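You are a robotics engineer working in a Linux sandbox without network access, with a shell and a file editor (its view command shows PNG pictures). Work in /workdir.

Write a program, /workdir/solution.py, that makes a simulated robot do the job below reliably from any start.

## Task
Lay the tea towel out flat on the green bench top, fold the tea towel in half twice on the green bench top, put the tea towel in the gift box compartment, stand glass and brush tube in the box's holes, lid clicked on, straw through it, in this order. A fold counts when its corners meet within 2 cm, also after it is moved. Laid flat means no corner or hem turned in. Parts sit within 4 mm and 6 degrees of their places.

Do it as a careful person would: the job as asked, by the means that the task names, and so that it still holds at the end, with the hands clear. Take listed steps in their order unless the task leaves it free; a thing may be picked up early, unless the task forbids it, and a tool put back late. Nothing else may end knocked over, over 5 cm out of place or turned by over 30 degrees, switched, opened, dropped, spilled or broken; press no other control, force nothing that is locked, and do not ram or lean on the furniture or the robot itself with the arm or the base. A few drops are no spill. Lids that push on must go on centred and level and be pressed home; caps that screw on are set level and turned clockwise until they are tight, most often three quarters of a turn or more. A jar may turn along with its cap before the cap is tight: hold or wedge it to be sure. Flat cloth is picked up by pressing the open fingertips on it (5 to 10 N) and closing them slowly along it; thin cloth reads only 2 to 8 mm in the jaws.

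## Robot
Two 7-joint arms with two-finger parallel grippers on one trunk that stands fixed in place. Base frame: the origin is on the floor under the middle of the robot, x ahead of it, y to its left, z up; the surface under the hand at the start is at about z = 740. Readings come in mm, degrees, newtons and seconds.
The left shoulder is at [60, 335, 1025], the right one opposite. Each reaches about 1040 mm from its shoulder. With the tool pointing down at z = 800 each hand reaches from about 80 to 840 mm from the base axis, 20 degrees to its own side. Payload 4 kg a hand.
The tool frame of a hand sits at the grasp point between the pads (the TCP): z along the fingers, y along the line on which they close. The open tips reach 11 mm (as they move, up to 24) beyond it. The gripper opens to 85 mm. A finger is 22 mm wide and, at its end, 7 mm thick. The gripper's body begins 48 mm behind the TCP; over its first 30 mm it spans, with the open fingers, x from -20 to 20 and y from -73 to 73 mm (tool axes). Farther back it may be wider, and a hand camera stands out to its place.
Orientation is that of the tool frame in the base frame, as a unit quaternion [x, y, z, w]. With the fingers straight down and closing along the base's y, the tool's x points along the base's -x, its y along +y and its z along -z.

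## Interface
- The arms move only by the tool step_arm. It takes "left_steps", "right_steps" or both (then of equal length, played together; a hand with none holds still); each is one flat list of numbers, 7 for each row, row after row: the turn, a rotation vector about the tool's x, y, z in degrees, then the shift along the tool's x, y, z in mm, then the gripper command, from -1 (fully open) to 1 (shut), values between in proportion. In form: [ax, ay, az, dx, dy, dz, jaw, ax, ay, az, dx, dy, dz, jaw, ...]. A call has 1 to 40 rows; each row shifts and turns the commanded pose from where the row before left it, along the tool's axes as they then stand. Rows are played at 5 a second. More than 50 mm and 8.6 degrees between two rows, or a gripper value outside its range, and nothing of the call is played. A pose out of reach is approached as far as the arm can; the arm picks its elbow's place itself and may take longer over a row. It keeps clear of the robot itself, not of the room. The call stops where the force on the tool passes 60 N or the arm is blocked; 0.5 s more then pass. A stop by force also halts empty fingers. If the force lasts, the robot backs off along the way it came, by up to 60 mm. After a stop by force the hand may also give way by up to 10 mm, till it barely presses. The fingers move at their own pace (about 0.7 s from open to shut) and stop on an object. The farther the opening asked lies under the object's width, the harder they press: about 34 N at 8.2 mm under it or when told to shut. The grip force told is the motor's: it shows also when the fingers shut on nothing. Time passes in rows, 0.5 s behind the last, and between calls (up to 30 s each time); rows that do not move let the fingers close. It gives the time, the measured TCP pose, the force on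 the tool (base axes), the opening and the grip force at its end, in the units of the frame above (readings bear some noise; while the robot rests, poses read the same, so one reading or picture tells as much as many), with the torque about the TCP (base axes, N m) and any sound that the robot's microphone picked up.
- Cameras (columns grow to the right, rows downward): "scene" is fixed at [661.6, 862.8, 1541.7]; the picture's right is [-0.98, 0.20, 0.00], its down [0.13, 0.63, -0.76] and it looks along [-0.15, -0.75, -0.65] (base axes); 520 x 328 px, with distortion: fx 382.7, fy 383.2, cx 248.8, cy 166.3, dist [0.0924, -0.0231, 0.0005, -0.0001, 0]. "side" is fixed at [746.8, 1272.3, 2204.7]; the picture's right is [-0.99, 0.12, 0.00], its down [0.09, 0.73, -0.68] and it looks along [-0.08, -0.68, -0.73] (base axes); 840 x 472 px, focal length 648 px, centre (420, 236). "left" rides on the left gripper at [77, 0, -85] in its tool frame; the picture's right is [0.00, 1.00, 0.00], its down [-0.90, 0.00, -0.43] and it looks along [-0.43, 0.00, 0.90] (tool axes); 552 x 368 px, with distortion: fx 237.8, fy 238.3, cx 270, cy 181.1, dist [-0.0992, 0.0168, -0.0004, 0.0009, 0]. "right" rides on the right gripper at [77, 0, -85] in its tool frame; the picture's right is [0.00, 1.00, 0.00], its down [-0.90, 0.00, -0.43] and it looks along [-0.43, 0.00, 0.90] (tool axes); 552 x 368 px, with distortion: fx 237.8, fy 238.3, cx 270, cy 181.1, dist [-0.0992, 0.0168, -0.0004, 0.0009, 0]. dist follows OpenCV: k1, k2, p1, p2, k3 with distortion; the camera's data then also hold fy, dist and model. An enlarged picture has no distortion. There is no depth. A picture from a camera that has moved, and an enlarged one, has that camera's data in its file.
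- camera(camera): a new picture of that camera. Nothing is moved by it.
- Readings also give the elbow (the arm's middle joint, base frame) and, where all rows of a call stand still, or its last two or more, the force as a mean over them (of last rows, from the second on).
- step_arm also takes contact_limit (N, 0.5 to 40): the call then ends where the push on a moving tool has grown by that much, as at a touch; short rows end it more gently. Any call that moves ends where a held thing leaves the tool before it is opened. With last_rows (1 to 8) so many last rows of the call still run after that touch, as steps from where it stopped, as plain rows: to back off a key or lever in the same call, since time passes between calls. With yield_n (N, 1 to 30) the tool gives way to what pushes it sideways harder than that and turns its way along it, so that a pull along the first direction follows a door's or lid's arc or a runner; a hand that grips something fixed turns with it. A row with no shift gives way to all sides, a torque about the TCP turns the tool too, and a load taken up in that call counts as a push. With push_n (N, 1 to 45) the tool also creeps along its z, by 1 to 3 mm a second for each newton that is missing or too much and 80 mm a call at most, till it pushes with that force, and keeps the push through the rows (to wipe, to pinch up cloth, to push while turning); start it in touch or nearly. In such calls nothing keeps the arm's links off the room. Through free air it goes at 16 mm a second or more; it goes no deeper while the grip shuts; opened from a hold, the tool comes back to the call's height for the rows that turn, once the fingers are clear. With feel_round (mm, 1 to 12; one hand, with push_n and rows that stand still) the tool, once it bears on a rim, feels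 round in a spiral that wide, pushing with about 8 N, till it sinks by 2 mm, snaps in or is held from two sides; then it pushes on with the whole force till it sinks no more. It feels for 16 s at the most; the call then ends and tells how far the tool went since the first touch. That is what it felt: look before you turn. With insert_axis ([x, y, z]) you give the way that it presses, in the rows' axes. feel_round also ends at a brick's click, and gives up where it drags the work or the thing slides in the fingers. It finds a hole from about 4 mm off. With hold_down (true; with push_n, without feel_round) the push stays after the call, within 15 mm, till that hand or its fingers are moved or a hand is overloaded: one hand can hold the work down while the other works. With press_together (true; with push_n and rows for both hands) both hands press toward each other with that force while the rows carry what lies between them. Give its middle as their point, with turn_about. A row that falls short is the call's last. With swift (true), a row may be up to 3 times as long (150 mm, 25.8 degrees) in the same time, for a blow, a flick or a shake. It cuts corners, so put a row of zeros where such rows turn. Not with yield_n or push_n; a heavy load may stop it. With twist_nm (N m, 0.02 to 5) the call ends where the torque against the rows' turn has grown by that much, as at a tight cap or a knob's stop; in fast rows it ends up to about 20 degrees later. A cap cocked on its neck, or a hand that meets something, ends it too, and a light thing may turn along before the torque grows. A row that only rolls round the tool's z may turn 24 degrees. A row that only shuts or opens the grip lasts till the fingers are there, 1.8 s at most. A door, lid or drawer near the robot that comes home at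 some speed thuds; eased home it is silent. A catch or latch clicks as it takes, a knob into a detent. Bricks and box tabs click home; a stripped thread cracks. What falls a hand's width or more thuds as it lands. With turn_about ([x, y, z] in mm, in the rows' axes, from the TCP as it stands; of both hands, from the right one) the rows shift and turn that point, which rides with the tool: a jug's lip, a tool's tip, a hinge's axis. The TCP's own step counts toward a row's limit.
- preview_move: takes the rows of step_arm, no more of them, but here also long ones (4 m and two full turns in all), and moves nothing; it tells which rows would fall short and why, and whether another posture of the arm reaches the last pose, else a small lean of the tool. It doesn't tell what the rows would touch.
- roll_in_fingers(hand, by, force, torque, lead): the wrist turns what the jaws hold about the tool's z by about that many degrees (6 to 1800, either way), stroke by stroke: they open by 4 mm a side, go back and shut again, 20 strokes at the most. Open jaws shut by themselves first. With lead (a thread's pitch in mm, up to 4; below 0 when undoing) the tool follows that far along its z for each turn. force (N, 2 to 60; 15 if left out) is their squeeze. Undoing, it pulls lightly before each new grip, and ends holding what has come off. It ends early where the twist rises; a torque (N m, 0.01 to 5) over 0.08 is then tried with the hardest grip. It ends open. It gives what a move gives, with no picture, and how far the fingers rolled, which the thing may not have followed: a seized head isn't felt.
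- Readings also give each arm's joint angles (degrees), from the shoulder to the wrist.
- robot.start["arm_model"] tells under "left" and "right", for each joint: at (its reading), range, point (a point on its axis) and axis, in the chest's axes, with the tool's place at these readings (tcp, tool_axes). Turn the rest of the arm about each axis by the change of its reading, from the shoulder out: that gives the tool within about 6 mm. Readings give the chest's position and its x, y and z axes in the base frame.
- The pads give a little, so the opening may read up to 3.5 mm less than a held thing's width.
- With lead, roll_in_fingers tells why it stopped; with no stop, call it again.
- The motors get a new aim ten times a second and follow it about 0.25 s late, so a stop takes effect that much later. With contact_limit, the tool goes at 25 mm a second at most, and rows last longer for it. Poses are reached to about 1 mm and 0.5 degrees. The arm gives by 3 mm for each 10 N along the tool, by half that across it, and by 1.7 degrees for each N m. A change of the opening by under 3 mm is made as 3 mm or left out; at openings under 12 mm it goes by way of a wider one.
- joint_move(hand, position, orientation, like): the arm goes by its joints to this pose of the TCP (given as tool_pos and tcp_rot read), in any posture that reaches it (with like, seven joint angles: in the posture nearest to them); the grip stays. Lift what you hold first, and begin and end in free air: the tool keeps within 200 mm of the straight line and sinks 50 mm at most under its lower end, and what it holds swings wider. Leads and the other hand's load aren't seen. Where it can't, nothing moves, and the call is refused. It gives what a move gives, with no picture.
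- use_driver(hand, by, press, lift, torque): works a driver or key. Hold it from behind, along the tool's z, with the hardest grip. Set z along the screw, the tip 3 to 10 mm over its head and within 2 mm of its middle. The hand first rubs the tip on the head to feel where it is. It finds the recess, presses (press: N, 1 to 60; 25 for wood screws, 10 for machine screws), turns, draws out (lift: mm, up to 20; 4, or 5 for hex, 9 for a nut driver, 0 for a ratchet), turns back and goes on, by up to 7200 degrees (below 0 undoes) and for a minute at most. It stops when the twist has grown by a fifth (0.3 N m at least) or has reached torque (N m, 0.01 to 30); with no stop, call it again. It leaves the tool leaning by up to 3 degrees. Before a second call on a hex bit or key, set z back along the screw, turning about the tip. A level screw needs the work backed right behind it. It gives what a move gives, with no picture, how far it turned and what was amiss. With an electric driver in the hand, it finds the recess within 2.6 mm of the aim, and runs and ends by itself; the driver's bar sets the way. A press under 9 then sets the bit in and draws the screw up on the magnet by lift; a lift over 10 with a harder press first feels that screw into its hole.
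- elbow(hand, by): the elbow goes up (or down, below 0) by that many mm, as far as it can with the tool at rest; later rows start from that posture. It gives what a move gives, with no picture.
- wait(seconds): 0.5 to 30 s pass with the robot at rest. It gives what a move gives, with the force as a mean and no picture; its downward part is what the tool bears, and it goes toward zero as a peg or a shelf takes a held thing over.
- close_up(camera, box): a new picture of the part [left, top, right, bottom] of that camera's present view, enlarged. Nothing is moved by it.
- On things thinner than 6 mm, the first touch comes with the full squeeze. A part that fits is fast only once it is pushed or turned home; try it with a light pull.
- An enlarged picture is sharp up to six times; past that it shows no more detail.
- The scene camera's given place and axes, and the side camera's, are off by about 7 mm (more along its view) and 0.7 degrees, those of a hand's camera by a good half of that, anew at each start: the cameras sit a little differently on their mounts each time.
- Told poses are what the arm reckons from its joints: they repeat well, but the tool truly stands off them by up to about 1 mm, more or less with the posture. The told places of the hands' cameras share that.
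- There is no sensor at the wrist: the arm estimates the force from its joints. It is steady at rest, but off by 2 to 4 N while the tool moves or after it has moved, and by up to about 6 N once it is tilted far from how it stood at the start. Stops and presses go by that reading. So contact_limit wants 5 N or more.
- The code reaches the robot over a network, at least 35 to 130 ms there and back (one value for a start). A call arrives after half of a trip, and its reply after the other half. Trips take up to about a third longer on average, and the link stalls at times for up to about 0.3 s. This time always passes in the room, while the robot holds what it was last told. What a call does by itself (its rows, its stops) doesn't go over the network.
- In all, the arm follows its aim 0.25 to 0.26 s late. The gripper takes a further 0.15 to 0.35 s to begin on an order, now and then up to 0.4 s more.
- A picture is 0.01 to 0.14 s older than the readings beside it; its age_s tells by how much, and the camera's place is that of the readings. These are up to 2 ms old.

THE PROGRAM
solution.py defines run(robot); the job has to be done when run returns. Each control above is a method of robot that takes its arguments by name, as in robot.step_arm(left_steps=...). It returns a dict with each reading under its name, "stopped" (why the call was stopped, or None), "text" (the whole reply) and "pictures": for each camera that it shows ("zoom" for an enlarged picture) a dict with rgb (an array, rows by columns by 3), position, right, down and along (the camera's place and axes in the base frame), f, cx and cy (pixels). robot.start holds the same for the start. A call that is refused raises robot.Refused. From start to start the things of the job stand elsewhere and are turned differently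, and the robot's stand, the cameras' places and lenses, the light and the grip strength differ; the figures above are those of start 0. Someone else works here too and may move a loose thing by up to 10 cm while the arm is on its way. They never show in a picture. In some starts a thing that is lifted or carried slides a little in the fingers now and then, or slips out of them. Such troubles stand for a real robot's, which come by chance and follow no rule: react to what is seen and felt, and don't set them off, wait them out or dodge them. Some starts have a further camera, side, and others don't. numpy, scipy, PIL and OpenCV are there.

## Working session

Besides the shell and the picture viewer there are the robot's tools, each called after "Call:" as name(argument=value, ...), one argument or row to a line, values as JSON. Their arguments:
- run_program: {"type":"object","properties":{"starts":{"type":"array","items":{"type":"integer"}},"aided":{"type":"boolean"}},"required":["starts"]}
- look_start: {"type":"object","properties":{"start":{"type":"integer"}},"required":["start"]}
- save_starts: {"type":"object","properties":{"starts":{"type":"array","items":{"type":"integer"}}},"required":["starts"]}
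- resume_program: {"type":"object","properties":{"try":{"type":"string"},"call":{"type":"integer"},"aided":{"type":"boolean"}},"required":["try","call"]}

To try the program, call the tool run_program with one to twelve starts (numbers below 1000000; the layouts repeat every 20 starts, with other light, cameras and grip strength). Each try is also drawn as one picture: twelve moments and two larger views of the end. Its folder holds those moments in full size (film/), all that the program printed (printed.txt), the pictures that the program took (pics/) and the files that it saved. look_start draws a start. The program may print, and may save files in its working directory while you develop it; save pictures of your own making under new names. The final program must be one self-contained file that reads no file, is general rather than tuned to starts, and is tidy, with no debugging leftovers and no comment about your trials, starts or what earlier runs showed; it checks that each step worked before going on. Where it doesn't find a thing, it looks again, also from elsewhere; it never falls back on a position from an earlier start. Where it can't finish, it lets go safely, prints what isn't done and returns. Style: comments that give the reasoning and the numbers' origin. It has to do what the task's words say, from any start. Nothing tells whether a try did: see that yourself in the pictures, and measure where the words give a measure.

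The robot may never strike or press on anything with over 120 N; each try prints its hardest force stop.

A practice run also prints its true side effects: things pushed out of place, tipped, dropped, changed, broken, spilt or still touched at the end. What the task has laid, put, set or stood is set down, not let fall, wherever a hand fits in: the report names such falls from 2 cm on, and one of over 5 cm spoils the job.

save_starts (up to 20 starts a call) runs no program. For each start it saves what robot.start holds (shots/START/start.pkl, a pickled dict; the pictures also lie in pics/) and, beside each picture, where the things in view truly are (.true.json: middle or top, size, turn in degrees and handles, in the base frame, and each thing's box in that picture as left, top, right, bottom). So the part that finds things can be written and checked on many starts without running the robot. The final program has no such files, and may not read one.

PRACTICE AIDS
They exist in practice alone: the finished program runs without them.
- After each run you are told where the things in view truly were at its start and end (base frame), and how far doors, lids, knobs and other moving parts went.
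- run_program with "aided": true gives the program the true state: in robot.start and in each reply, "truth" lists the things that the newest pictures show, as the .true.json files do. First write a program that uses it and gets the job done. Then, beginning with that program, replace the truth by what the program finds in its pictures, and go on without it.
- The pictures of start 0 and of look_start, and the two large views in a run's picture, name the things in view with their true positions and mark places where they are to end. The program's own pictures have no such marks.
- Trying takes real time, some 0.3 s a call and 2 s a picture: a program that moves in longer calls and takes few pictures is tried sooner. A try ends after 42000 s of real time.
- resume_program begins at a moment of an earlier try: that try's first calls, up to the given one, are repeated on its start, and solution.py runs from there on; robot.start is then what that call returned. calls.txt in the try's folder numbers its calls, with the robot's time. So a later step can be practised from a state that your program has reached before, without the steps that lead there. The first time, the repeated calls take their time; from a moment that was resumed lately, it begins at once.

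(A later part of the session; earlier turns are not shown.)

View /workdir/v/m.png

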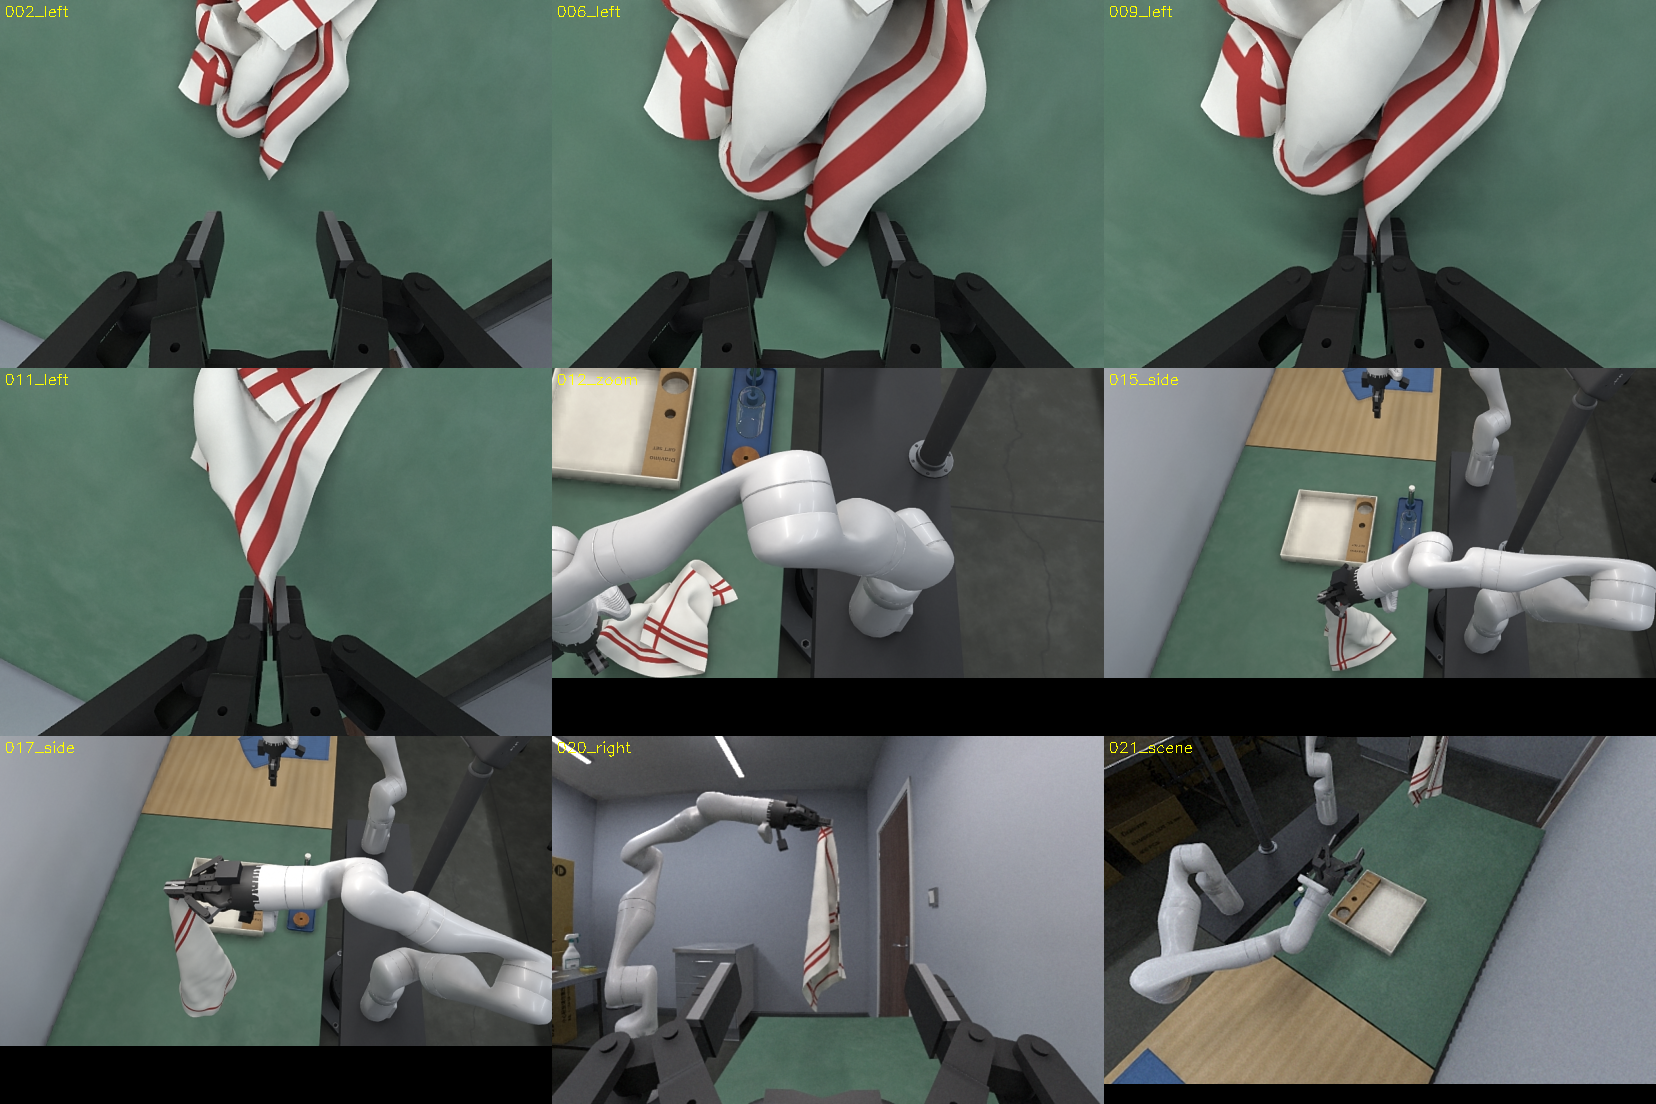

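```bash
cd /workdir; cat > dev/kin.py <<'E'
import numpy as np, pickle
from scipy.spatial.transform import Rotation as Rot
from scipy.optimize import least_squares
S=pickle.load(open('/workdir/shots/0/start.pkl','rb'))
CH=np.array(S['chest position'])
def fk(h,q,pts=False):
    m=S['arm_model'][h]; R=np.eye(3); t=np.zeros(3); P=[]
    for a,p,ax,qi in zip(m['at'],m['point'],m['axis'],q):
        p=np.array(p); ax=np.array(ax)/np.linalg.norm(ax)
        P.append(R@p+t+CH)
        r=Rot.from_rotvec(ax*np.radians(qi-a)).as_matrix()
        t=t+R@(p-r@p); R=R@r
    out=R@np.array(m['tcp'])+t+CH, Rot.from_matrix(R@np.array(m['tool_axes']).T)
    return (*out,np.array(P)) if pts else out
def ik(h,p,R,q0):
    rg=np.array(S['arm_model'][h]['range'])
    q0=np.clip(q0,rg[:,0]+.1,rg[:,1]-.1)
    def f(q):
        a,B,P=fk(h,q,True)
        return np.r_[a-p,3*(B.inv()*R).as_rotvec(degrees=True),0.03*(q-q0),0.001*(1500-P[3][2])]
    s=least_squares(f,q0,bounds=(rg[:,0],rg[:,1]),max_nfev=40)
    return s.x,np.linalg.norm(s.fun[:6])
if __name__=='__main__':
    for h,q,p in [('left',[-120.4,31.2,-139.6,92.1,48.3,35.0,154.1],[521.7,421.8,1447.3]),('right',[-45.9,89.2,-84.9,102.1,-44.6,45.0,128.4],[519.7,-100.5,1149.9])]:
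        print(fk(h,q)[0],p)
    def orient(yaw,az=0,lean=0):
        a=np.radians(az)
        return Rot.from_rotvec(np.radians(lean)*np.array([np.sin(a),-np.cos(a),0]))*Rot.from_euler('z',yaw,degrees=True)*Rot.from_quat([0,1,0,0])
    def run(h,W):
        q=np.array(S['arm_model'][h]['at']); prev=np.r_[S[h+'_tool_pos'],0,0,0]
        for w in W:
            w=np.array(w,float)
            for k in np.linspace(0,1,9)[1:]:
                u=prev+(w-prev)*k; u[4]=w[4] if w[5] else prev[4]
                q,e=ik(h,u[:3],orient(*u[3:]),q)
            prev=w; print(h,w,'err %.1f'%e,q.round(),fk(h,q,True)[2][3].round())
    run('left',[[450,450,1000,180,0,25],[500,520,764,220,0,0],[400,330,1300,270,0,30],[430,800,790,270,0,0],[650,800,1020,270,0,0],[300,800,770,270,0,0],[550,680,764,270,0,0],[660,730,1060,270,0,0],[290,730,764,270,0,0],[290,600,764,270,0,0],[400,300,764,270,0,0]])
    run('right',[[400,100,1000,-90,90,20],[400,330,764,-90,90,25],[650,330,1020,-90,90,50],[300,330,770,-90,90,20],[660,325,1060,-90,90,50],[580,325,764,-90,90,35],[430,325,900,-90,90,35],[290,325,764,-90,90,35]])
E
python3 dev/kin.py
```

```text
[ 521.49198703  421.4704425  1447.80000085] [521.7, 421.8, 1447.3]
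[ 519.82244183 -100.67128455 1149.5238455 ] [519.7, -100.5, 1149.9]
left [ 450.  450. 1000.  180.    0.   25.] err 0.0 [-27.   3.  -2. 119. -17.  37.  37.] [  74.  343. 1445.]
left [500. 520. 764. 220.   0.   0.] err 0.0 [-15.  44.  14. 100. -16.  37.  -3.] [ 345.  411. 1324.]
left [ 400.  330. 1300.  270.    0.   30.] err 0.0 [  1. -14.   1.  78.   0.  85. -90.] [ -39.  338. 1434.]
left [430. 800. 790. 270.   0.   0.] err 0.0 [-40.  55.  25.  71. -24.  59. -22.] [ 322.  555. 1265.]
left [ 650.  800. 1020.  270.    0.    0.] err 39.3 [-37.  66.  99.   2. -98. 103. -51.] [ 363.  570. 1191.]
left [300. 800. 770. 270.   0.   0.] err 0.0 [-27.  96. 111.  90. -96. 111.  25.] [426. 532. 974.]
left [550. 680. 764. 270.   0.   0.] err 0.0 [ -5.  90. 103.  72. -94. 102. -13.] [ 478.  380. 1016.]
left [ 660.  730. 1060.  270.    0.    0.] err 32.7 [ -31.   63.  121.    2. -120.  109.  -57.] [ 374.  538. 1213.]
left [290. 730. 764. 270.   0.   0.] err 0.0 [-18.  91. 102. 105. -87. 102.  33.] [ 457.  470. 1013.]
left [290. 600. 764. 270.   0.   0.] err 0.0 [ -1.  84.  98. 126. -80.  93.  37.] [ 479.  349. 1066.]
left [400. 300. 764. 270.   0.   0.] err 0.0 [ 54.  80.  95. 128. -79.  88. -16.] [ 3.120e+02 -1.000e+00  1.091e+03]
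right [ 400.  100. 1000.  -90.   90.   20.] err 0.0 [ 19.  30. -40.  86.   8.  54.  35.] [ 260. -269. 1390.]
right [400. 330. 764. -90.  90.  25.] err 0.0 [ 46.  65. -27.  62.  16.  35.  25.] [ 329.  -62. 1205.]
right [ 650.  330. 1020.  -90.   90.   50.] err 8.4 [ 35.  75. -46.   2.   6.  70.  55.] [ 395. -101. 1135.]
right [300. 330. 770. -90.  90.  20.] err 0.0 [ 57.  59. -20.  69.  15.  35.  15.] [ 261.  -30. 1241.]
right [ 660.  325. 1060.  -90.   90.   50.] err 16.5 [ 35.  73. -42.   2.   2.  70.  54.] [ 393. -107. 1154.]
right [580. 325. 764. -90.  90.  35.] err 0.0 [ 35.  80. -34.  32.   7.  48.  51.] [ 402.  -97. 1102.]
right [430. 325. 900. -90.  90.  35.] err 0.0 [ 39.  54. -30.  66.   5.  36.  36.] [ 328. -124. 1275.]
right [290. 325. 764. -90.  90.  35.] err 0.0 [ 52.  57. -21.  88.   3.   6.  28.] [ 281.  -57. 1256.]
```

```bash
cd /workdir; cat > dev/base.py <<'E'
import numpy as np, cv2, pickle, time
from scipy.spatial.transform import Rotation as Rot
T0 = time.time()
LOG = []
def log(*a):
    s = ' '.join(str(np.round(x, 1).tolist()) if isinstance(x, (np.ndarray, float)) else str(x) for x in a)
    with open('log.txt', 'a') as f: f.write(s + '\n')
SH = {'left': np.array([60., 335, 1025]), 'right': np.array([60., -335, 1025])}
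def orient(yaw, lx=0, ly=0):
    return Rot.from_rotvec([ly, -lx, 0], degrees=True) * Rot.from_euler('z', yaw, degrees=True) * Rot.from_quat([0, 1, 0, 0])
def unit(v): v = np.asarray(v, float); return v / (np.linalg.norm(v) + 1e-9)
def dirv(a): return np.array([np.cos(np.radians(a)), np.sin(np.radians(a))])
def ang(v): return np.degrees(np.arctan2(v[1], v[0]))
def tip(w):
    s = (w / 2 - 5.5) / 57.15
    return 24 - 57.15 * (1 - np.sqrt(1 - s * s))
def jw(w): return float(np.clip(1 - 2 * w / 85, -1, 1))
def lean_for(h, p, d=None, least=0, reach=705):
    p = np.asarray(p, float)
    d = unit((p - SH[h])[:2]) if d is None else unit(d)
    best = (1e9, 0)
    for t in range(least, 70):
        w = p - 309.5 * orient(0, *(t * d)).apply([0, 0, 1])
        r = np.linalg.norm(w - SH[h])
        if r < reach: return t * d
        best = min(best, (r, t))
    return best[1] * d
def aim(h, p, yaw, d=None, least=0, w=None):
    return np.array([*p, yaw, *lean_for(h, p, d, least), np.nan if w is None else w], float)

class Arms:
    """aim: x y z yaw lx ly width"""
    def __init__(s, robot):
        s.r = robot; s.last = robot.start; s.cmd = {}; s.at = {}
        for h in SH:
            s.at[h] = np.array([0, 0, 0, 0, 0, 0, s.last[h + '_gripper_width']], float)
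            if s.at[h][6] < 10: s.at[h][6] = 0
            s.sync(h)
            q = s.last[h + '_joint angles']
            s.at[h][3] = s.near(s.at[h][3], 150 - q[6] + 20 if h == 'left' else -150 + q[6] + 20)
    @staticmethod
    def near(a, b): return b + (a - b + 180) % 360 - 180
    def pos(s, h): return np.array(s.last[h + '_tool_pos'], float)
    def rot(s, h): return Rot.from_quat(s.last[h + '_tcp_rot'])
    def sync(s, h):
        R = s.rot(h); z = R.apply([0, 0, 1])
        l = unit(z[:2]) * np.degrees(np.arccos(np.clip(-z[2], -1, 1)))
        y = (R * orient(0).inv()); y = Rot.from_rotvec([l[1], -l[0], 0], degrees=True).inv() * y
        s.at[h] = np.array([*s.pos(h), s.near(y.as_rotvec(degrees=True)[2], s.at[h][3]), *l, s.at[h][6]])
    def move(s, v=45, hold=0, keep=False, **kw):
        paths = {h: np.atleast_2d(np.array(kw.pop(h), float)) for h in SH if h in kw}
        rows = {h: [s.at[h]] for h in paths}
        for k in range(max(len(P) for P in paths.values())):
            goal = {h: np.where(np.isnan(P[min(k, len(P) - 1)]), rows[h][-1], P[min(k, len(P) - 1)]) for h, P in paths.items()}
            vk = v[k] if np.ndim(v) else v
            n = 1
            for h, g in goal.items():
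                d = g - rows[h][-1]
                n = max(n, np.linalg.norm(d[:3]) / vk, np.linalg.norm(d[3:6]) / 8.0)
            n = int(np.ceil(n - 1e-6))
            for h, g in goal.items():
                a = rows[h][-1]
                rows[h] += [a + (g - a) * i / n for i in range(1, n + 1)]
        for h in rows: rows[h] += [rows[h][-1]] * hold
        N = len(rows[h]) - 1
        for a in range(0, N, 40):
            args = {}
            for h, P in rows.items():
                out = []
                for p, q in zip(P[a:a + 40], P[a + 1:a + 41]):
                    Ri = orient(*p[3:6]).inv()
                    out += [*(Ri * orient(*q[3:6])).as_rotvec(degrees=True), *Ri.apply(q[:3] - p[:3]), jw(q[6])]
                args[h + '_steps'] = [float(x) for x in out]; s.at[h] = q.copy()
            s.last = s.r.step_arm(**args, **kw)
            if s.last['stopped']:
                log('  STOP', s.last['stopped'][:120]); break
        for h in rows:
            e = np.linalg.norm(s.pos(h) - s.at[h][:3])
            if e > 6 and not s.last['stopped']: log('  SHORT', h, e, s.last['text'][:300].replace('\n', ' | '))
            if s.last['stopped'] or 'push_n' in kw or (not keep and e < 6): s.sync(h)
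        return s.last
    def rep(s, tag, *hs):
        r = s.last
        log(tag, 't', r['time_s'], 'real %.0f' % (time.time() - T0))
        for h in hs: log('     ', h, r[h + '_tool_pos'], 'F', r[h + '_wrist_force'], 'w', r[h + '_gripper_width'], r[h + '_grasp_force'], 'q', [int(x) for x in r[h + '_joint angles']])
def truth(r):
    return {t['name']: t for t in r.get('truth', [])}
def tw(r):
    t = truth(r).get('tea towel')
    if t:
        c = np.array(t['own_corners'])
        log('   towel', c.astype(int).tolist(), 'open', t['lies_open'], 'top', t['top_z'], 'sides', [int(np.linalg.norm(c[i] - c[(i + 1) % 4])) for i in range(4)], 'diag', int(np.linalg.norm(c[0] - c[2])), int(np.linalg.norm(c[1] - c[3])))
        return c
BOXES = [[531, -40], [588, -17], [623, 77], [609, 68], [641, 29], [576, 6], [565, 40], [582, -35], [674, 14], [549, 41], [539, -145], [609, 45], [557, -10], [575, 54], [580, 7], [588, 94], [549, 87], [567, -2], [568, -12], [576, 83]]
def layout(T): return int(np.argmin(np.linalg.norm(np.array(BOXES) - T['gift box']['centre'][:2], axis=1)))
E
cat > dev/exp2.py <<'E'
N = np.nan
def pinch(A, spots, w, press=2.2, step=6):
    """spots: hand -> (xy, yaw, lean dir)"""
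    low = {}
    for h, (g, yaw, d) in spots.items():
        a = aim(h, [*g, 765], yaw, d, w=w)
        z = orient(*a[3:6]).apply([0, 0, 1]); t = np.radians(np.linalg.norm(a[4:6]))
        a[:3] = np.array([*g, 740 + 11 * np.sin(t)]) - tip(w) * z
        a[:2] += unit(a[4:6]) * 11 * np.sin(t)
        low[h] = a
    up = lambda dz, ww=w: {h: np.r_[a[:2], a[2] + dz, a[3:6], ww] for h, a in low.items()}
    A.move(**up(70)); A.rep('above', *spots)
    A.move(v=[30, 4], keep=True, **{h: [up(8)[h], up(-press)[h]] for h in spots}); A.rep('pressed', *spots)
    ws = list(np.arange(w - step, 11, -step)) + [0]
    A.move(keep=True, hold=3, **{h: [up(-press + tip(ww) - tip(w) + 0.1 * (i % 2), ww)[h] for i, ww in enumerate(ws)] for h in spots}); A.rep('pinched', *spots)

def rel(A, h, dx=0, dy=0, dz=0, w=N):
    a = A.at[h].copy(); a[:3] += [dx, dy, dz]; a[6] = w
    return a
def release(A, hs, w=40, dx=0):
    A.move(hold=1, **{h: rel(A, h, w=w) for h in hs})
    A.move(v=[15, 45], **{h: [rel(A, h, dz=30, dx=dx), rel(A, h, dz=90, dx=dx)] for h in hs})
def top(A, c, z=1080):
    a = np.array([c[0] + 34, c[1], z, 0, 0, 0, 85.]); a[3] = 180; a[4] = -25.5; a[0] = c[0] - 34
    A.move(left=a); A.rep('top', 'left')
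    return tw(A.r.camera(camera='left'))
def side(A):
    return tw(A.r.camera(camera='side'))

def run(robot):
    A = Arms(robot); T = truth(robot.start); L = layout(T)
    W = [24, 32, 40][L % 3]; STEP = [6, 40][(L // 3) % 2]; INS = [12, 22][(L // 6) % 2]
    log('layout', L, 'W', W, 'STEP', STEP, 'INS', INS, A.at)
    b = T['gift box']; a = np.radians(b['yaw'])
    y0 = max(230, b['centre'][1] + 150 * abs(np.sin(a)) + 145 * abs(np.cos(a)) + 30); xe = T['green bench top']['top'][0] - 400
    c = np.array(T['tea towel']['own_corners']); m = np.array(T['tea towel']['centre'])
    A.move(right=aim('right', [400, -20, 1050], -90, w=85), left=np.array([m[0] - 34, m[1], 1000, 180, -25.5, 0, 85]))
    tw(robot.camera(camera='left'))
    d = unit((c[0] - m)[:2]); g = c[0, :2] - 18 * d
    pinch(A, {'left': (g, A.near(ang(d) + 180, 200), None)}, 40, step=STEP)
    x1 = xe + 190
    A.move(left=[rel(A, 'left', dz=100), aim('left', [x1, y0 + 60, 1300], 270, least=30)], hold=2); A.rep('hang', 'left')
    A.move(left=aim('left', [x1, min(y0 + 560, 820), 790], 270), right=aim('right', [x1, y0 - 30, 980], -90, w=W)); A.rep('laid', 'left')
    c = tw(robot.camera(camera='right')); side(A)
    d = unit((c[2] - c[0])[:2]); g = c[2, :2] - 18 * d
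    pinch(A, {'right': (g, -90, [0, 1])}, 40, step=STEP)
    D = 495
    ya = y0 + 15
    A.move(right=[aim('right', [g[0], g[1], 850], -90, [0, 1]), aim('right', [xe + 380, ya, 1030], -90)], left=[rel(A, 'left', dz=60), aim('left', [xe + 380, ya + D, 1030], 270)], hold=2); A.rep('diag', 'left', 'right'); side(A)
    A.move(v=35, right=aim('right', [xe + 80, ya, 780], -90, [0, 1]), left=aim('left', [xe + 80, ya + D, 780], 270)); A.rep('diag laid', 'left', 'right')
    release(A, ['left'])
    c = top(A, [xe + 230, ya + 300], 1030)
    d = unit((c[1] - c[0])[:2]) + unit((c[1] - c[2])[:2]); d = unit(d); g = c[1, :2] - 20 * d
    pinch(A, {'left': (g, A.near(ang(d) + 180, 200), None)}, W, step=STEP)
    D = 400
    A.move(right=[rel(A, 'right', dz=120), aim('right', [xe + 410, ya, 1080], -90)], left=[rel(A, 'left', dz=120), aim('left', [xe + 410, ya + D, 1080], 270)], hold=2); A.rep('curtain', 'left', 'right'); side(A)
    A.move(v=30, right=aim('right', [xe + 55, ya, 772], -90, [0, 1]), left=aim('left', [xe + 55, ya + D, 772], 270)); A.rep('curtain laid', 'left', 'right')
    release(A, ['left', 'right'])
    A.move(right=aim('right', [xe + 150, y0 - 100, 950], -90))
    c = top(A, [xe + 200, ya + 200])
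    # fold 1
    o = np.argsort(c[:, 0]); near = sorted(c[o[:2], :2].tolist(), key=lambda p: p[1]); far = sorted(c[o[2:], :2].tolist(), key=lambda p: p[1])
    near = np.array(near); far = np.array(far)
    u = unit(far[1] - far[0]); f = unit((near - far).mean(0))
    gr, gl = far[0] + 18 * u + INS * f, far[1] - 18 * u + INS * f
    er, el = near[0] + 18 * u - INS * f, near[1] - 18 * u - INS * f
    pinch(A, {'right': (gr, -180 + ang(u), u), 'left': (gl, 180 + ang(u), u)}, W, step=STEP)
    P = {}
    for h, g, e in (('right', gr, er), ('left', gl, el)):
        a = A.at[h]; P[h] = []
        for s in np.linspace(0, 1, 13)[1:]:
            k = (1 - np.cos(np.pi * s)) / 2
            q = a.copy(); q[:2] += (e - g) * k; q[2] += 115 * np.sin(np.pi * s) + 10 * s; P[h].append(q)
    A.move(**P); A.rep('folded', 'left', 'right'); robot.camera(camera='left')
    release(A, ['left', 'right'])
    A.move(right=aim('right', [400, -150, 1050], -90))
    c = top(A, [xe + 130, ya + 200], 1000)
    log('FOLD1', np.linalg.norm(c[0] - c[1]), np.linalg.norm(c[2] - c[3]))
    # fold 2
    o = np.argsort(c[:, 1]); r0 = c[o[:2], :2].mean(0); l0 = c[o[2:], :2].mean(0); u = unit(l0 - r0); n = np.array([u[1], -u[0]])
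    g = l0 + 70 * n - INS * u; e = r0 + 70 * n + INS * u
    pinch(A, {'left': (g, 90 + ang(u), None)}, W, step=STEP)
    a = A.at['left']; P = []
    for s in np.linspace(0, 1, 17)[1:]:
        k = (1 - np.cos(np.pi * s)) / 2
        q = a.copy(); q[:2] += (e - g) * k; q[2] += 150 * np.sin(np.pi * s) + 14 * s; P.append(q)
    A.move(left=P[:8]); side(A); A.move(left=P[8:]); A.rep('folded2', 'left'); robot.camera(camera='left')
    release(A, ['left'])
    c = top(A, r0 + 70 * n + 100 * u, 950)
    log('FOLD2', [int(np.linalg.norm(c[i] - c[j])) for i in range(4) for j in range(i)])
    g = c[:, :2].mean(0) + 70 * n + (INS + 6) * u
    pinch(A, {'left': (g, 90 + ang(u), None)}, W + 10, step=STEP)
    A.move(v=30, left=rel(A, 'left', dz=260, dy=80)); A.rep('lifted', 'left'); c = side(A)
    robot.close_up(camera='side', box=[380, 200, 680, 470])
    log('LIFT', [int(np.linalg.norm(c[i] - c[j])) for i in range(4) for j in range(i)])
    A.move(v=30, left=rel(A, 'left', dz=-245, dy=-190)); release(A, ['left'])
    c = top(A, r0 + 70 * n + 50 * u, 950)
    log('AGAIN', [int(np.linalg.norm(c[i] - c[j])) for i in range(4) for j in range(i)])
E
cat dev/base.py dev/exp2.py > solution.py
cat > dev/fake.py <<'E'
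"""dry run: checks rows and reach with the kinematic model; truth is static"""
import sys, pickle, json, numpy as np
sys.path.insert(0,'/workdir/dev'); sys.path.insert(0,'/workdir')
from kin import *
class Fake:
    class Refused(Exception): pass
    def __init__(s,i,things=None):
        s.start=pickle.load(open(f'/workdir/shots/{i}/start.pkl','rb')); T={}
        for c in s.start['pictures']:
            for t in json.load(open(f'/workdir/shots/{i}/pics/000_{c}.true.json'))['things']: T[t['name']]=t
        s.start['truth']=list(T.values()); s.T=T; s.st=dict(s.start)
        s.p={h:(np.array(s.st[h+'_tool_pos']),Rot.from_quat(s.st[h+'_tcp_rot'])) for h in('left','right')}
    def step_arm(s,**k):
        for h in s.p:
            if h+'_steps' in k:
                R_=np.reshape(k[h+'_steps'],(-1,7)); assert len(R_)<=40; p,R=s.p[h]; q=np.array(s.st[h+'_joint angles'])
                for i,r in enumerate(R_):
                    assert np.linalg.norm(r[:3])<=8.6 and np.linalg.norm(r[3:6])<=50,r
                    p=p+R.apply(r[3:6]); R=R*Rot.from_rotvec(r[:3],degrees=True)
                    if i%4==3 or i==len(R_)-1:
                        q,e=ik(h,p,R,q)
                        if e>2: print('unreachable',h,p.round(),e.round(),q.round())
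                s.p[h]=p,R; s.st[h+'_tool_pos']=p.round(1).tolist(); s.st[h+'_tcp_rot']=R.as_quat().tolist(); s.st[h+'_joint angles']=q.tolist()
        s.st['time_s']+=len(R_)*.2+.6
        return dict(s.st)
    def camera(s,**k):
        s.T['tea towel']['own_corners']=s.seq.pop(0) if s.seq else s.T['tea towel']['own_corners']
        return dict(s.st)
    def close_up(s,**k): return dict(s.st)
E
cd /tmp && rm -f log.txt && python3 -c "
import sys; sys.path.insert(0,'/workdir/dev')
from fake import *
import solution
F=Fake(2); z=741
a=[[420,820,z],[500,560,z],[420,320,z],[350,450,z]]
F.seq=[a,a,a,a,[[310,820,z],[550,660,z],[310,320,z],[550,490,z]],a,[[580,740,z],[280,740,z],[280,315,z],[580,315,z]],[[280,740,z],[280,740,z],[280,315,z],[280,315,z]],a,[[280,315,z]]*4]
solution.run(F)
"; grep -A2 ' t ' log.txt | cut -c1-150 | sed 's/F \[.*q/q/' | grep -v towel | grep -v '^--' | paste -sd' ' | sed 's/  */ /g' | fold -w 4000 | head -c 5000
```

```text
above t 7.2 real 0 left [524.7, 529.9, 832.1] q [-12, 40, 17, 91, -14, 50, -10] pressed t 9.0 real 1 left [524.6, 529.9, 760.0] q [-13, 47, 15, 94, -17, 40, -8] pinched t 11.2 real 1 left [524.6, 529.9, 761.6] q [-13, 47, 15, 94, -17, 40, -9] hang t 15.0 real 1 left [420.0, 375.3, 1300.0] q [-1, -10, 4, 76, 0, 84, -83] laid t 18.8 real 1 left [420.0, 820.0, 790.0] q [-44, 55, 20, 68, -19, 59, -23] above t 20.2 real 1 right [420.0, 335.5, 834.0] q [52, 68, -26, 32, 19, 69, 24] pressed t 22.0 real 1 right [420.0, 335.5, 761.9] q [52, 73, -25, 36, 19, 61, 24] pinched t 24.2 real 1 right [420.0, 335.5, 763.5] q [52, 72, -24, 36, 19, 61, 24] diag t 26.8 real 1 left [610.0, 825.4, 1030.0] q [-36, 51, 22, 33, -19, 78, -41] right [610.0, 330.4, 1030.0] q [43, 56, -22, 36, 24, 49, 30] diag laid t 29.8 real 1 left [310.0, 825.3, 780.0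] q [-53, 50, 18, 82, -18, 50, -13] right [310.0, 330.3, 780.0] q [63, 70, -20, 35, 19, 73, 14] top t 35.2 real 1 left [426.0, 630.4, 1030.0] q [-29, 39, 4, 56, 11, 104, 33] above t 37.0 real 1 left [530.3, 656.3, 832.2] q [-34, 47, 1, 75, -1, 57, 25] pressed t 38.8 real 1 left [530.3, 656.4, 759.9] q [-34, 53, 1, 78, -1, 48, 25] pinched t 41.0 real 1 left [530.3, 656.4, 761.5] q [-34, 52, 1, 78, -1, 48, 25] curtain t 44.8 real 2 left [640.0, 730.4, 1080.0] q [-29, 45, 17, 35, -14, 82, -50] right [640.0, 330.4, 1080.0] q [42, 54, -22, 35, 24, 44, 32] curtain laid t 48.6 real 2 left [285.0, 730.3, 772.0] q [-52, 41, 12, 103, -14, 35, -16] right [285.0, 330.3, 772.0] q [66, 71, -19, 35, 19, 75, 12] top t 55.4 real 2 left [396.0, 530.4, 1080.0] q [-25, 28, -4, 68, 11, 107, 22] above t 58.4 real 2 right [568.0, 326.4, 834.4] q [34, 72, -35, 36, 8, 49, 47] left [568.0, 722.0, 832.1] q [-32, 56, 12, 55, -11, 68, -46] pressed t 60.2 real 2 right [568.0, 326.5, 762.2] q [34, 78, -35, 37, 8, 43, 50] left [568.0, 722.0, 759.9] q [-32, 61, 11, 58, -11, 60, -45] pinched t 62.4 real 2 right [568.0, 326.5, 763.8] q [34, 78, -34, 37, 7, 43, 50] left [568.0, 722.0, 761.5] q [-32, 61, 11, 58, -11, 60, -45] folded t 65.4 real 2 left [292.0, 722.0, 771.5] q [-53, 41, 9, 104, -10, 34, -21] right [292.0, 326.5, 773.8] q [50, 56, -22, 88, 3, 5, 28] top t 73.8 real 3 left [326.0, 530.3, 1000.0] q [-32, 23, -8, 92, 13, 88, 21] above t 75.8 real 3 left [525.1, 661.6, 832.2] q [-43, 48, -14, 75, 12, 57, 40] pressed t 77.6 real 3 left [525.1, 661.7, 759.9] q [-42, 54, -12, 78, 13, 49, 39] pinched t 79.8 real 3 left [525.1, 661.7, 761.5] q [-42, 53, -12, 78, 13, 49, 39] folded2 t 84.2 real 3 left [455.8, 380.0, 775.5] q [-15, 37, -11, 114, 14, 28, 7] top t 88.0 real 3 left [442.9, 465.4, 950.0] q [-19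, 36, -7, 78, 9, 89, 9] above t 89.6 real 3 left [352.2, 315.7, 830.6] q [-8, 21, -14, 131, 10, 28, 0] pressed t 91.4 real 3 left [352.3, 315.8, 758.4] q [-1, 33, -5, 135, 14, 11, -3] pinched t 94.0 real 3 left [352.3, 315.8, 761.5] q [-1, 33, -5, 135, 14, 12, -3] lifted t 96.6 real 3 left [352.3, 395.8, 1021.5] q [-18, 1, -5, 110, 0, 68, 26] top t 103.6 real 3 left [430.9, 416.8, 950.0] q [-7, 33, 4, 84, 2, 87, 10]
```

Call:
run_program(
  starts=[0,1,2,3,4,5,6,7,8,9,10,11],
  aided=true,
)

```text
start 0: the program ran to its end; ended at 123 s after 62 calls; force stops 0; side effects: none; picture: runs/004_start0/film.png
truly, at the start (base frame, mm): tea towel middle [381.0, 438.0, 765.0], its own corners [[478.0, 547.0, 762.0], [465.0, 467.0, 747.0], [316.0, 411.0, 777.0], [357.0, 493.0, 779.0]], 17% lying open; green bench top top [630.0, 230.0, 740.0], turned 90.0 degrees; gift box compartment top [529.0, -76.0, 744.0], turned -94.0 degrees; gift box middle [531.0, -40.0, 760.0], turned -94.0 degrees; gift glass middle [297.0, -28.0, 801.0], turned 91.0 degrees; short steel straw middle [298.0, -98.0, 822.0], turned 91.0 degrees; green brush tube middle [299.0, -154.0, 801.0], turned 91.0 degrees; dark gift lid middle [295.0, 54.0, 753.0], turned 91.0 degrees; narrow parts tray middle [297.0, -46.0, 754.0], turned -89.0 degrees
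truly, at the end (base frame, mm): tea towel middle [471.0, 656.0, 748.0], its own corners [[278.0, 740.0, 752.0], [516.0, 668.0, 745.0], [422.0, 482.0, 741.0], [552.0, 638.0, 741.0]], 40% lying open; green bench top top [630.0, 230.0, 740.0], turned 90.0 degrees; gift box compartment top [529.0, -76.0, 744.0], turned -94.0 degrees; gift box middle [531.0, -40.0, 760.0], turned -94.0 degrees; gift glass middle [297.0, -28.0, 801.0], turned 91.0 degrees; short steel straw middle [298.0, -98.0, 822.0], turned 91.0 degrees; green brush tube middle [299.0, -154.0, 801.0], turned 91.0 degrees; dark gift lid middle [295.0, 54.0, 753.0], turned 91.0 degrees

start 1: the program ran to its end; ended at 148 s after 62 calls; force stops 0; side effects: none; picture: runs/004_start1/film.png
truly, at the start (base frame, mm): tea towel middle [424.0, 399.0, 760.0], its own corners [[540.0, 507.0, 751.0], [529.0, 403.0, 754.0], [305.0, 335.0, 741.0], [460.0, 445.0, 791.0]], 23% lying open; green bench top top [630.0, 230.0, 740.0], turned 90.0 degrees; gift box compartment top [624.0, -17.0, 744.0], turned 0.0 degrees; gift box middle [588.0, -17.0, 760.0], turned 0.0 degrees; gift glass middle [314.0, -31.0, 801.0], turned 89.0 degrees; short steel straw middle [313.0, -101.0, 822.0], turned 89.0 degrees; green brush tube middle [312.0, -157.0, 801.0], turned 89.0 degrees; dark gift lid middle [314.0, 51.0, 753.0], turned 89.0 degrees; narrow parts tray middle [313.0, -49.0, 754.0], turned -91.0 degrees
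truly, at the end (base frame, mm): tea towel middle [503.0, 207.0, 756.0], its own corners [[456.0, 327.0, 743.0], [500.0, 151.0, 786.0], [448.0, 269.0, 743.0], [544.0, 158.0, 741.0]], 25% lying open; green bench top top [630.0, 230.0, 740.0], turned 90.0 degrees; gift box compartment top [624.0, -19.0, 744.0], turned 0.0 degrees; gift box middle [588.0, -19.0, 760.0], turned 0.0 degrees; gift glass middle [314.0, -31.0, 801.0], turned 89.0 degrees; short steel straw middle [313.0, -101.0, 822.0], turned 89.0 degrees; green brush tube middle [312.0, -157.0, 801.0], turned 89.0 degrees; dark gift lid middle [314.0, 51.0, 753.0], turned 89.0 degrees; narrow parts tray middle [313.0, -49.0, 754.0], turned -91.0 degrees

start 2: the program ran to its end; ended at 121 s after 62 calls; force stops 0; side effects: none; picture: runs/004_start2/film.png
truly, at the start (base frame, mm): tea towel middle [440.0, 440.0, 765.0], its own corners [[537.0, 543.0, 748.0], [520.0, 448.0, 742.0], [348.0, 357.0, 741.0], [416.0, 488.0, 788.0]], 19% lying open; green bench top top [630.0, 280.0, 740.0], turned 90.0 degrees; gift box compartment top [649.0, 102.0, 744.0], turned 43.0 degrees; gift box middle [623.0, 77.0, 760.0], turned 43.0 degrees; gift glass middle [305.0, 35.0, 801.0], turned 87.0 degrees; short steel straw middle [301.0, -35.0, 822.0], turned 87.0 degrees; green brush tube middle [299.0, -91.0, 801.0], turned 87.0 degrees; dark gift lid middle [309.0, 117.0, 753.0], turned 87.0 degrees; narrow parts tray middle [304.0, 17.0, 754.0], turned -93.0 degrees
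truly, at the end (base frame, mm): tea towel middle [414.0, 724.0, 752.0], its own corners [[446.0, 646.0, 741.0], [368.0, 767.0, 741.0], [552.0, 794.0, 748.0], [568.0, 722.0, 741.0]], 41% lying open; green bench top top [630.0, 280.0, 740.0], turned 90.0 degrees; gift box compartment top [649.0, 102.0, 744.0], turned 43.0 degrees; gift box middle [623.0, 77.0, 760.0], turned 43.0 degrees; gift glass middle [305.0, 35.0, 801.0], turned 87.0 degrees; short steel straw middle [301.0, -35.0, 822.0], turned 87.0 degrees; green brush tube middle [299.0, -91.0, 801.0], turned 87.0 degrees; dark gift lid middle [309.0, 117.0, 753.0], turned 87.0 degrees

start 3: the program ran to its end; ended at 112 s after 62 calls; force stops 0; side effects: none; picture: runs/004_start3/film.png
truly, at the start (base frame, mm): tea towel middle [375.0, 412.0, 762.0], its own corners [[497.0, 489.0, 753.0], [481.0, 415.0, 741.0], [270.0, 330.0, 741.0], [430.0, 448.0, 788.0]], 24% lying open; green bench top top [630.0, 230.0, 740.0], turned 90.0 degrees; gift box compartment top [601.0, 103.0, 744.0], turned 103.0 degrees; gift box middle [609.0, 68.0, 760.0], turned 103.0 degrees; gift glass middle [291.0, -44.0, 801.0], turned 90.0 degrees; short steel straw middle [291.0, -114.0, 822.0], turned 90.0 degrees; green brush tube middle [291.0, -170.0, 801.0], turned 90.0 degrees; dark gift lid middle [291.0, 38.0, 753.0], turned 90.0 degrees; narrow parts tray middle [291.0, -62.0, 754.0], turned -90.0 degrees
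truly, at the end (base frame, mm): tea towel middle [501.0, 364.0, 757.0], its own corners [[458.0, 498.0, 749.0], [487.0, 362.0, 763.0], [509.0, 388.0, 742.0], [566.0, 337.0, 741.0]], 24% lying open; green bench top top [630.0, 230.0, 740.0], turned 90.0 degrees; gift box compartment top [601.0, 103.0, 744.0], turned 103.0 degrees; gift box middle [609.0, 68.0, 760.0], turned 103.0 degrees; gift glass middle [291.0, -44.0, 801.0], turned 90.0 degrees; short steel straw middle [291.0, -114.0, 822.0], turned 90.0 degrees; green brush tube middle [291.0, -170.0, 801.0], turned 90.0 degrees; dark gift lid middle [291.0, 38.0, 753.0], turned 90.0 degrees; narrow parts tray middle [291.0, -62.0, 754.0], turned -90.0 degrees

start 4: the program ran to its end; ended at 119 s after 62 calls; force stops 1, the hardest at 91 N; side effects: none; picture: runs/004_start4/film.png
truly, at the start (base frame, mm): tea towel middle [502.0, 482.0, 760.0], its own corners [[609.0, 583.0, 765.0], [577.0, 494.0, 743.0], [408.0, 396.0, 741.0], [581.0, 525.0, 775.0]], 22% lying open; green bench top top [680.0, 280.0, 740.0], turned 90.0 degrees; gift box compartment top [653.0, -5.0, 744.0], turned -71.0 degrees; gift box middle [641.0, 29.0, 760.0], turned -71.0 degrees; gift glass middle [366.0, -46.0, 801.0], turned 89.0 degrees; short steel straw middle [365.0, -117.0, 822.0], turned 89.0 degrees; green brush tube middle [364.0, -172.0, 801.0], turned 89.0 degrees; dark gift lid middle [368.0, 35.0, 753.0], turned 89.0 degrees; narrow parts tray middle [366.0, -64.0, 754.0], turned -91.0 degrees
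truly, at the end (base frame, mm): tea towel middle [417.0, 277.0, 752.0], its own corners [[441.0, 333.0, 742.0], [434.0, 382.0, 771.0], [303.0, 253.0, 753.0], [307.0, 234.0, 752.0]], 20% lying open; green bench top top [680.0, 280.0, 740.0], turned 90.0 degrees; gift box compartment top [653.0, -5.0, 744.0], turned -71.0 degrees; gift box middle [641.0, 29.0, 760.0], turned -71.0 degrees; gift glass middle [366.0, -46.0, 801.0], turned 89.0 degrees; short steel straw middle [365.0, -117.0, 822.0], turned 89.0 degrees; green brush tube middle [364.0, -172.0, 801.0], turned 89.0 degrees; dark gift lid middle [368.0, 35.0, 753.0], turned 89.0 degrees; narrow parts tray middle [366.0, -64.0, 754.0], turned -91.0 degrees

start 5: the program ran to its end; ended at 108 s after 62 calls; force stops 1, the hardest at 71 N; side effects: none; picture: runs/004_start5/film.png
truly, at the start (base frame, mm): tea towel middle [401.0, 485.0, 760.0], its own corners [[481.0, 603.0, 755.0], [504.0, 536.0, 747.0], [357.0, 334.0, 741.0], [393.0, 563.0, 741.0]], 23% lying open; green bench top top [630.0, 280.0, 740.0], turned 90.0 degrees; gift box compartment top [575.0, -30.0, 744.0], turned -92.0 degrees; gift box middle [576.0, 6.0, 760.0], turned -92.0 degrees; gift glass middle [306.0, -34.0, 801.0], turned 86.0 degrees; short steel straw middle [301.0, -104.0, 822.0], turned 86.0 degrees; green brush tube middle [297.0, -160.0, 801.0], turned 86.0 degrees; dark gift lid middle [312.0, 47.0, 753.0], turned 86.0 degrees; narrow parts tray middle [305.0, -52.0, 754.0], turned -94.0 degrees
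truly, at the end (base frame, mm): tea towel middle [388.0, 310.0, 754.0], its own corners [[371.0, 396.0, 743.0], [414.0, 166.0, 747.0], [394.0, 417.0, 756.0], [330.0, 401.0, 741.0]], 32% lying open; green bench top top [630.0, 280.0, 740.0], turned 90.0 degrees; gift box compartment top [575.0, -30.0, 744.0], turned -92.0 degrees; gift box middle [576.0, 6.0, 760.0], turned -92.0 degrees; gift glass middle [306.0, -34.0, 801.0], turned 86.0 degrees; short steel straw middle [301.0, -104.0, 822.0], turned 86.0 degrees; green brush tube middle [297.0, -160.0, 801.0], turned 86.0 degrees; dark gift lid middle [312.0, 47.0, 753.0], turned 86.0 degrees; narrow parts tray middle [305.0, -52.0, 754.0], turned -94.0 degrees

start 6: the program ran to its end; ended at 140 s after 62 calls; force stops 2, the hardest at 64 N; side effects: none; picture: runs/004_start6/film.png
truly, at the start (base frame, mm): tea towel middle [412.0, 457.0, 762.0], its own corners [[502.0, 554.0, 743.0], [498.0, 468.0, 741.0], [312.0, 367.0, 741.0], [459.0, 485.0, 771.0]], 22% lying open; green bench top top [630.0, 280.0, 740.0], turned 90.0 degrees; gift box compartment top [581.0, 8.0, 744.0], turned -64.0 degrees; gift box middle [565.0, 40.0, 760.0], turned -64.0 degrees; gift glass middle [302.0, -25.0, 801.0], turned 91.0 degrees; short steel straw middle [303.0, -95.0, 822.0], turned 91.0 degrees; green brush tube middle [303.0, -151.0, 801.0], turned 91.0 degrees; dark gift lid middle [301.0, 57.0, 753.0], turned 91.0 degrees; narrow parts tray middle [302.0, -43.0, 754.0], turned -89.0 degrees
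truly, at the end (base frame, mm): tea towel middle [473.0, 343.0, 749.0], its own corners [[517.0, 358.0, 741.0], [540.0, 377.0, 741.0], [310.0, 239.0, 749.0], [322.0, 276.0, 741.0]], 37% lying open; green bench top top [630.0, 280.0, 740.0], turned 90.0 degrees; gift box compartment top [581.0, 8.0, 744.0], turned -64.0 degrees; gift box middle [565.0, 40.0, 760.0], turned -64.0 degrees; gift glass middle [302.0, -25.0, 801.0], turned 91.0 degrees; short steel straw middle [303.0, -95.0, 822.0], turned 91.0 degrees; green brush tube middle [303.0, -151.0, 801.0], turned 91.0 degrees; dark gift lid middle [301.0, 57.0, 753.0], turned 91.0 degrees; narrow parts tray middle [302.0, -43.0, 754.0], turned -89.0 degrees

start 7: the program ran to its end; ended at 130 s after 62 calls; force stops 0; side effects: none; picture: runs/004_start7/film.png
truly, at the start (base frame, mm): tea towel middle [439.0, 398.0, 762.0], its own corners [[551.0, 497.0, 757.0], [521.0, 408.0, 741.0], [362.0, 295.0, 741.0], [399.0, 457.0, 781.0]], 20% lying open; green bench top top [630.0, 230.0, 740.0], turned 90.0 degrees; gift box compartment top [587.0, -70.0, 744.0], turned -82.0 degrees; gift box middle [582.0, -35.0, 760.0], turned -82.0 degrees; gift glass middle [300.0, -34.0, 801.0], turned 89.0 degrees; short steel straw middle [299.0, -104.0, 822.0], turned 89.0 degrees; green brush tube middle [297.0, -160.0, 801.0], turned 89.0 degrees; dark gift lid middle [302.0, 48.0, 753.0], turned 89.0 degrees; narrow parts tray middle [300.0, -52.0, 754.0], turned -91.0 degrees
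truly, at the end (base frame, mm): tea towel middle [444.0, 272.0, 756.0], its own corners [[415.0, 243.0, 741.0], [460.0, 392.0, 741.0], [340.0, 168.0, 741.0], [369.0, 222.0, 741.0]], 25% lying open; green bench top top [630.0, 230.0, 740.0], turned 90.0 degrees; gift box compartment top [587.0, -70.0, 744.0], turned -82.0 degrees; gift box middle [582.0, -35.0, 760.0], turned -82.0 degrees; gift glass middle [300.0, -34.0, 801.0], turned 89.0 degrees; short steel straw middle [299.0, -104.0, 822.0], turned 89.0 degrees; green brush tube middle [297.0, -160.0, 801.0], turned 89.0 degrees; dark gift lid middle [302.0, 48.0, 753.0], turned 89.0 degrees; narrow parts tray middle [300.0, -52.0, 754.0], turned -91.0 degrees

start 8: the program ran to its end; ended at 138 s after 62 calls; force stops 0; side effects: none; picture: runs/004_start8/film.png
truly, at the start (base frame, mm): tea towel middle [455.0, 444.0, 768.0], its own corners [[553.0, 548.0, 760.0], [540.0, 455.0, 747.0], [389.0, 351.0, 741.0], [433.0, 521.0, 775.0]], 18% lying open; green bench top top [630.0, 230.0, 740.0], turned 90.0 degrees; gift box compartment top [709.0, 21.0, 744.0], turned 11.0 degrees; gift box middle [674.0, 14.0, 760.0], turned 11.0 degrees; gift glass middle [317.0, -59.0, 801.0], turned 91.0 degrees; short steel straw middle [318.0, -129.0, 822.0], turned 91.0 degrees; green brush tube middle [319.0, -185.0, 801.0], turned 91.0 degrees; dark gift lid middle [315.0, 23.0, 753.0], turned 91.0 degrees; narrow parts tray middle [317.0, -77.0, 754.0], turned -89.0 degrees
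truly, at the end (base frame, mm): tea towel middle [409.0, 364.0, 746.0], its own corners [[517.0, 266.0, 741.0], [511.0, 433.0, 744.0], [320.0, 245.0, 762.0], [511.0, 249.0, 741.0]], 43% lying open; green bench top top [630.0, 230.0, 740.0], turned 90.0 degrees; gift box compartment top [709.0, 21.0, 744.0], turned 11.0 degrees; gift box middle [674.0, 14.0, 760.0], turned 11.0 degrees; gift glass middle [317.0, -59.0, 801.0], turned 91.0 degrees; short steel straw middle [318.0, -129.0, 822.0], turned 91.0 degrees; green brush tube middle [319.0, -185.0, 801.0], turned 91.0 degrees; dark gift lid middle [315.0, 23.0, 753.0], turned 91.0 degrees; narrow parts tray middle [317.0, -77.0, 754.0], turned -89.0 degrees

start 9: the program ran to its end; ended at 114 s after 62 calls; force stops 1, the hardest at 60 N; side effects: none; picture: runs/004_start9/film.png
truly, at the start (base frame, mm): tea towel middle [489.0, 417.0, 761.0], its own corners [[629.0, 481.0, 751.0], [611.0, 406.0, 741.0], [372.0, 345.0, 741.0], [468.0, 497.0, 754.0]], 23% lying open; green bench top top [630.0, 230.0, 740.0], turned 90.0 degrees; gift box compartment top [547.0, 77.0, 744.0], turned 93.0 degrees; gift box middle [549.0, 41.0, 760.0], turned 93.0 degrees; gift glass middle [324.0, -96.0, 801.0], turned 90.0 degrees; short steel straw middle [325.0, -166.0, 822.0], turned 90.0 degrees; green brush tube middle [325.0, -222.0, 801.0], turned 90.0 degrees; dark gift lid middle [324.0, -14.0, 753.0], turned 90.0 degrees; narrow parts tray middle [324.0, -114.0, 754.0], turned -90.0 degrees
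truly, at the end (base frame, mm): tea towel middle [533.0, 255.0, 762.0], its own corners [[549.0, 217.0, 743.0], [626.0, 386.0, 744.0], [444.0, 395.0, 767.0], [493.0, 227.0, 741.0]], 28% lying open; green bench top top [630.0, 230.0, 740.0], turned 90.0 degrees; gift box compartment top [551.0, 89.0, 744.0], turned 91.0 degrees; gift box middle [552.0, 53.0, 760.0], turned 91.0 degrees; gift glass middle [324.0, -96.0, 801.0], turned 90.0 degrees; short steel straw middle [325.0, -166.0, 822.0], turned 90.0 degrees; green brush tube middle [325.0, -222.0, 801.0], turned 90.0 degrees; dark gift lid middle [324.0, -14.0, 753.0], turned 90.0 degrees; narrow parts tray middle [324.0, -114.0, 754.0], turned -90.0 degrees

start 10: the program ran to its end; ended at 120 s after 62 calls; force stops 0; side effects: none; picture: runs/004_start10/film.png
truly, at the start (base frame, mm): tea towel middle [373.0, 376.0, 764.0], its own corners [[433.0, 502.0, 755.0], [477.0, 387.0, 741.0], [287.0, 290.0, 741.0], [412.0, 370.0, 763.0]], 21% lying open; green bench top top [630.0, 230.0, 740.0], turned 90.0 degrees; gift box compartment top [537.0, -181.0, 744.0], turned -94.0 degrees; gift box middle [539.0, -145.0, 760.0], turned -94.0 degrees; gift glass middle [303.0, -33.0, 801.0], turned 92.0 degrees; short steel straw middle [305.0, -103.0, 822.0], turned 92.0 degrees; green brush tube middle [307.0, -158.0, 801.0], turned 92.0 degrees; dark gift lid middle [300.0, 49.0, 753.0], turned 92.0 degrees; narrow parts tray middle [303.0, -51.0, 754.0], turned -88.0 degrees
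truly, at the end (base frame, mm): tea towel middle [388.0, 159.0, 756.0], its own corners [[361.0, 257.0, 759.0], [343.0, 165.0, 776.0], [317.0, 256.0, 741.0], [367.0, 176.0, 745.0]], 22% lying open; green bench top top [630.0, 230.0, 740.0], turned 90.0 degrees; gift box compartment top [537.0, -181.0, 744.0], turned -94.0 degrees; gift box middle [539.0, -145.0, 760.0], turned -94.0 degrees; gift glass middle [303.0, -33.0, 801.0], turned 92.0 degrees; short steel straw middle [305.0, -103.0, 822.0], turned 92.0 degrees; green brush tube middle [307.0, -158.0, 801.0], turned 92.0 degrees; dark gift lid middle [300.0, 49.0, 753.0], turned 92.0 degrees; narrow parts tray middle [303.0, -51.0, 754.0], turned -88.0 degrees

start 11: the program ran to its end; ended at 118 s after 62 calls; force stops 0; side effects: none; picture: runs/004_start11/film.png
truly, at the start (base frame, mm): tea towel middle [402.0, 439.0, 764.0], its own corners [[496.0, 541.0, 749.0], [497.0, 487.0, 749.0], [367.0, 382.0, 820.0], [454.0, 518.0, 778.0]], 20% lying open; green bench top top [630.0, 230.0, 740.0], turned 90.0 degrees; gift box compartment top [594.0, 78.0, 744.0], turned 114.0 degrees; gift box middle [609.0, 45.0, 760.0], turned 114.0 degrees; gift glass middle [300.0, -78.0, 801.0], turned 92.0 degrees; short steel straw middle [302.0, -148.0, 822.0], turned 92.0 degrees; green brush tube middle [305.0, -204.0, 801.0], turned 92.0 degrees; dark gift lid middle [297.0, 4.0, 753.0], turned 92.0 degrees; narrow parts tray middle [300.0, -96.0, 754.0], turned -88.0 degrees
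truly, at the end (base frame, mm): tea towel middle [504.0, 671.0, 755.0], its own corners [[557.0, 677.0, 743.0], [615.0, 680.0, 741.0], [581.0, 702.0, 741.0], [413.0, 753.0, 758.0]], 33% lying open; green bench top top [630.0, 230.0, 740.0], turned 90.0 degrees; gift box compartment top [594.0, 78.0, 744.0], turned 114.0 degrees; gift box middle [609.0, 45.0, 760.0], turned 114.0 degrees; gift glass middle [300.0, -78.0, 801.0], turned 92.0 degrees; short steel straw middle [302.0, -148.0, 822.0], turned 92.0 degrees; green brush tube middle [305.0, -204.0, 801.0], turned 92.0 degrees; dark gift lid middle [297.0, 4.0, 753.0], turned 92.0 degrees
```

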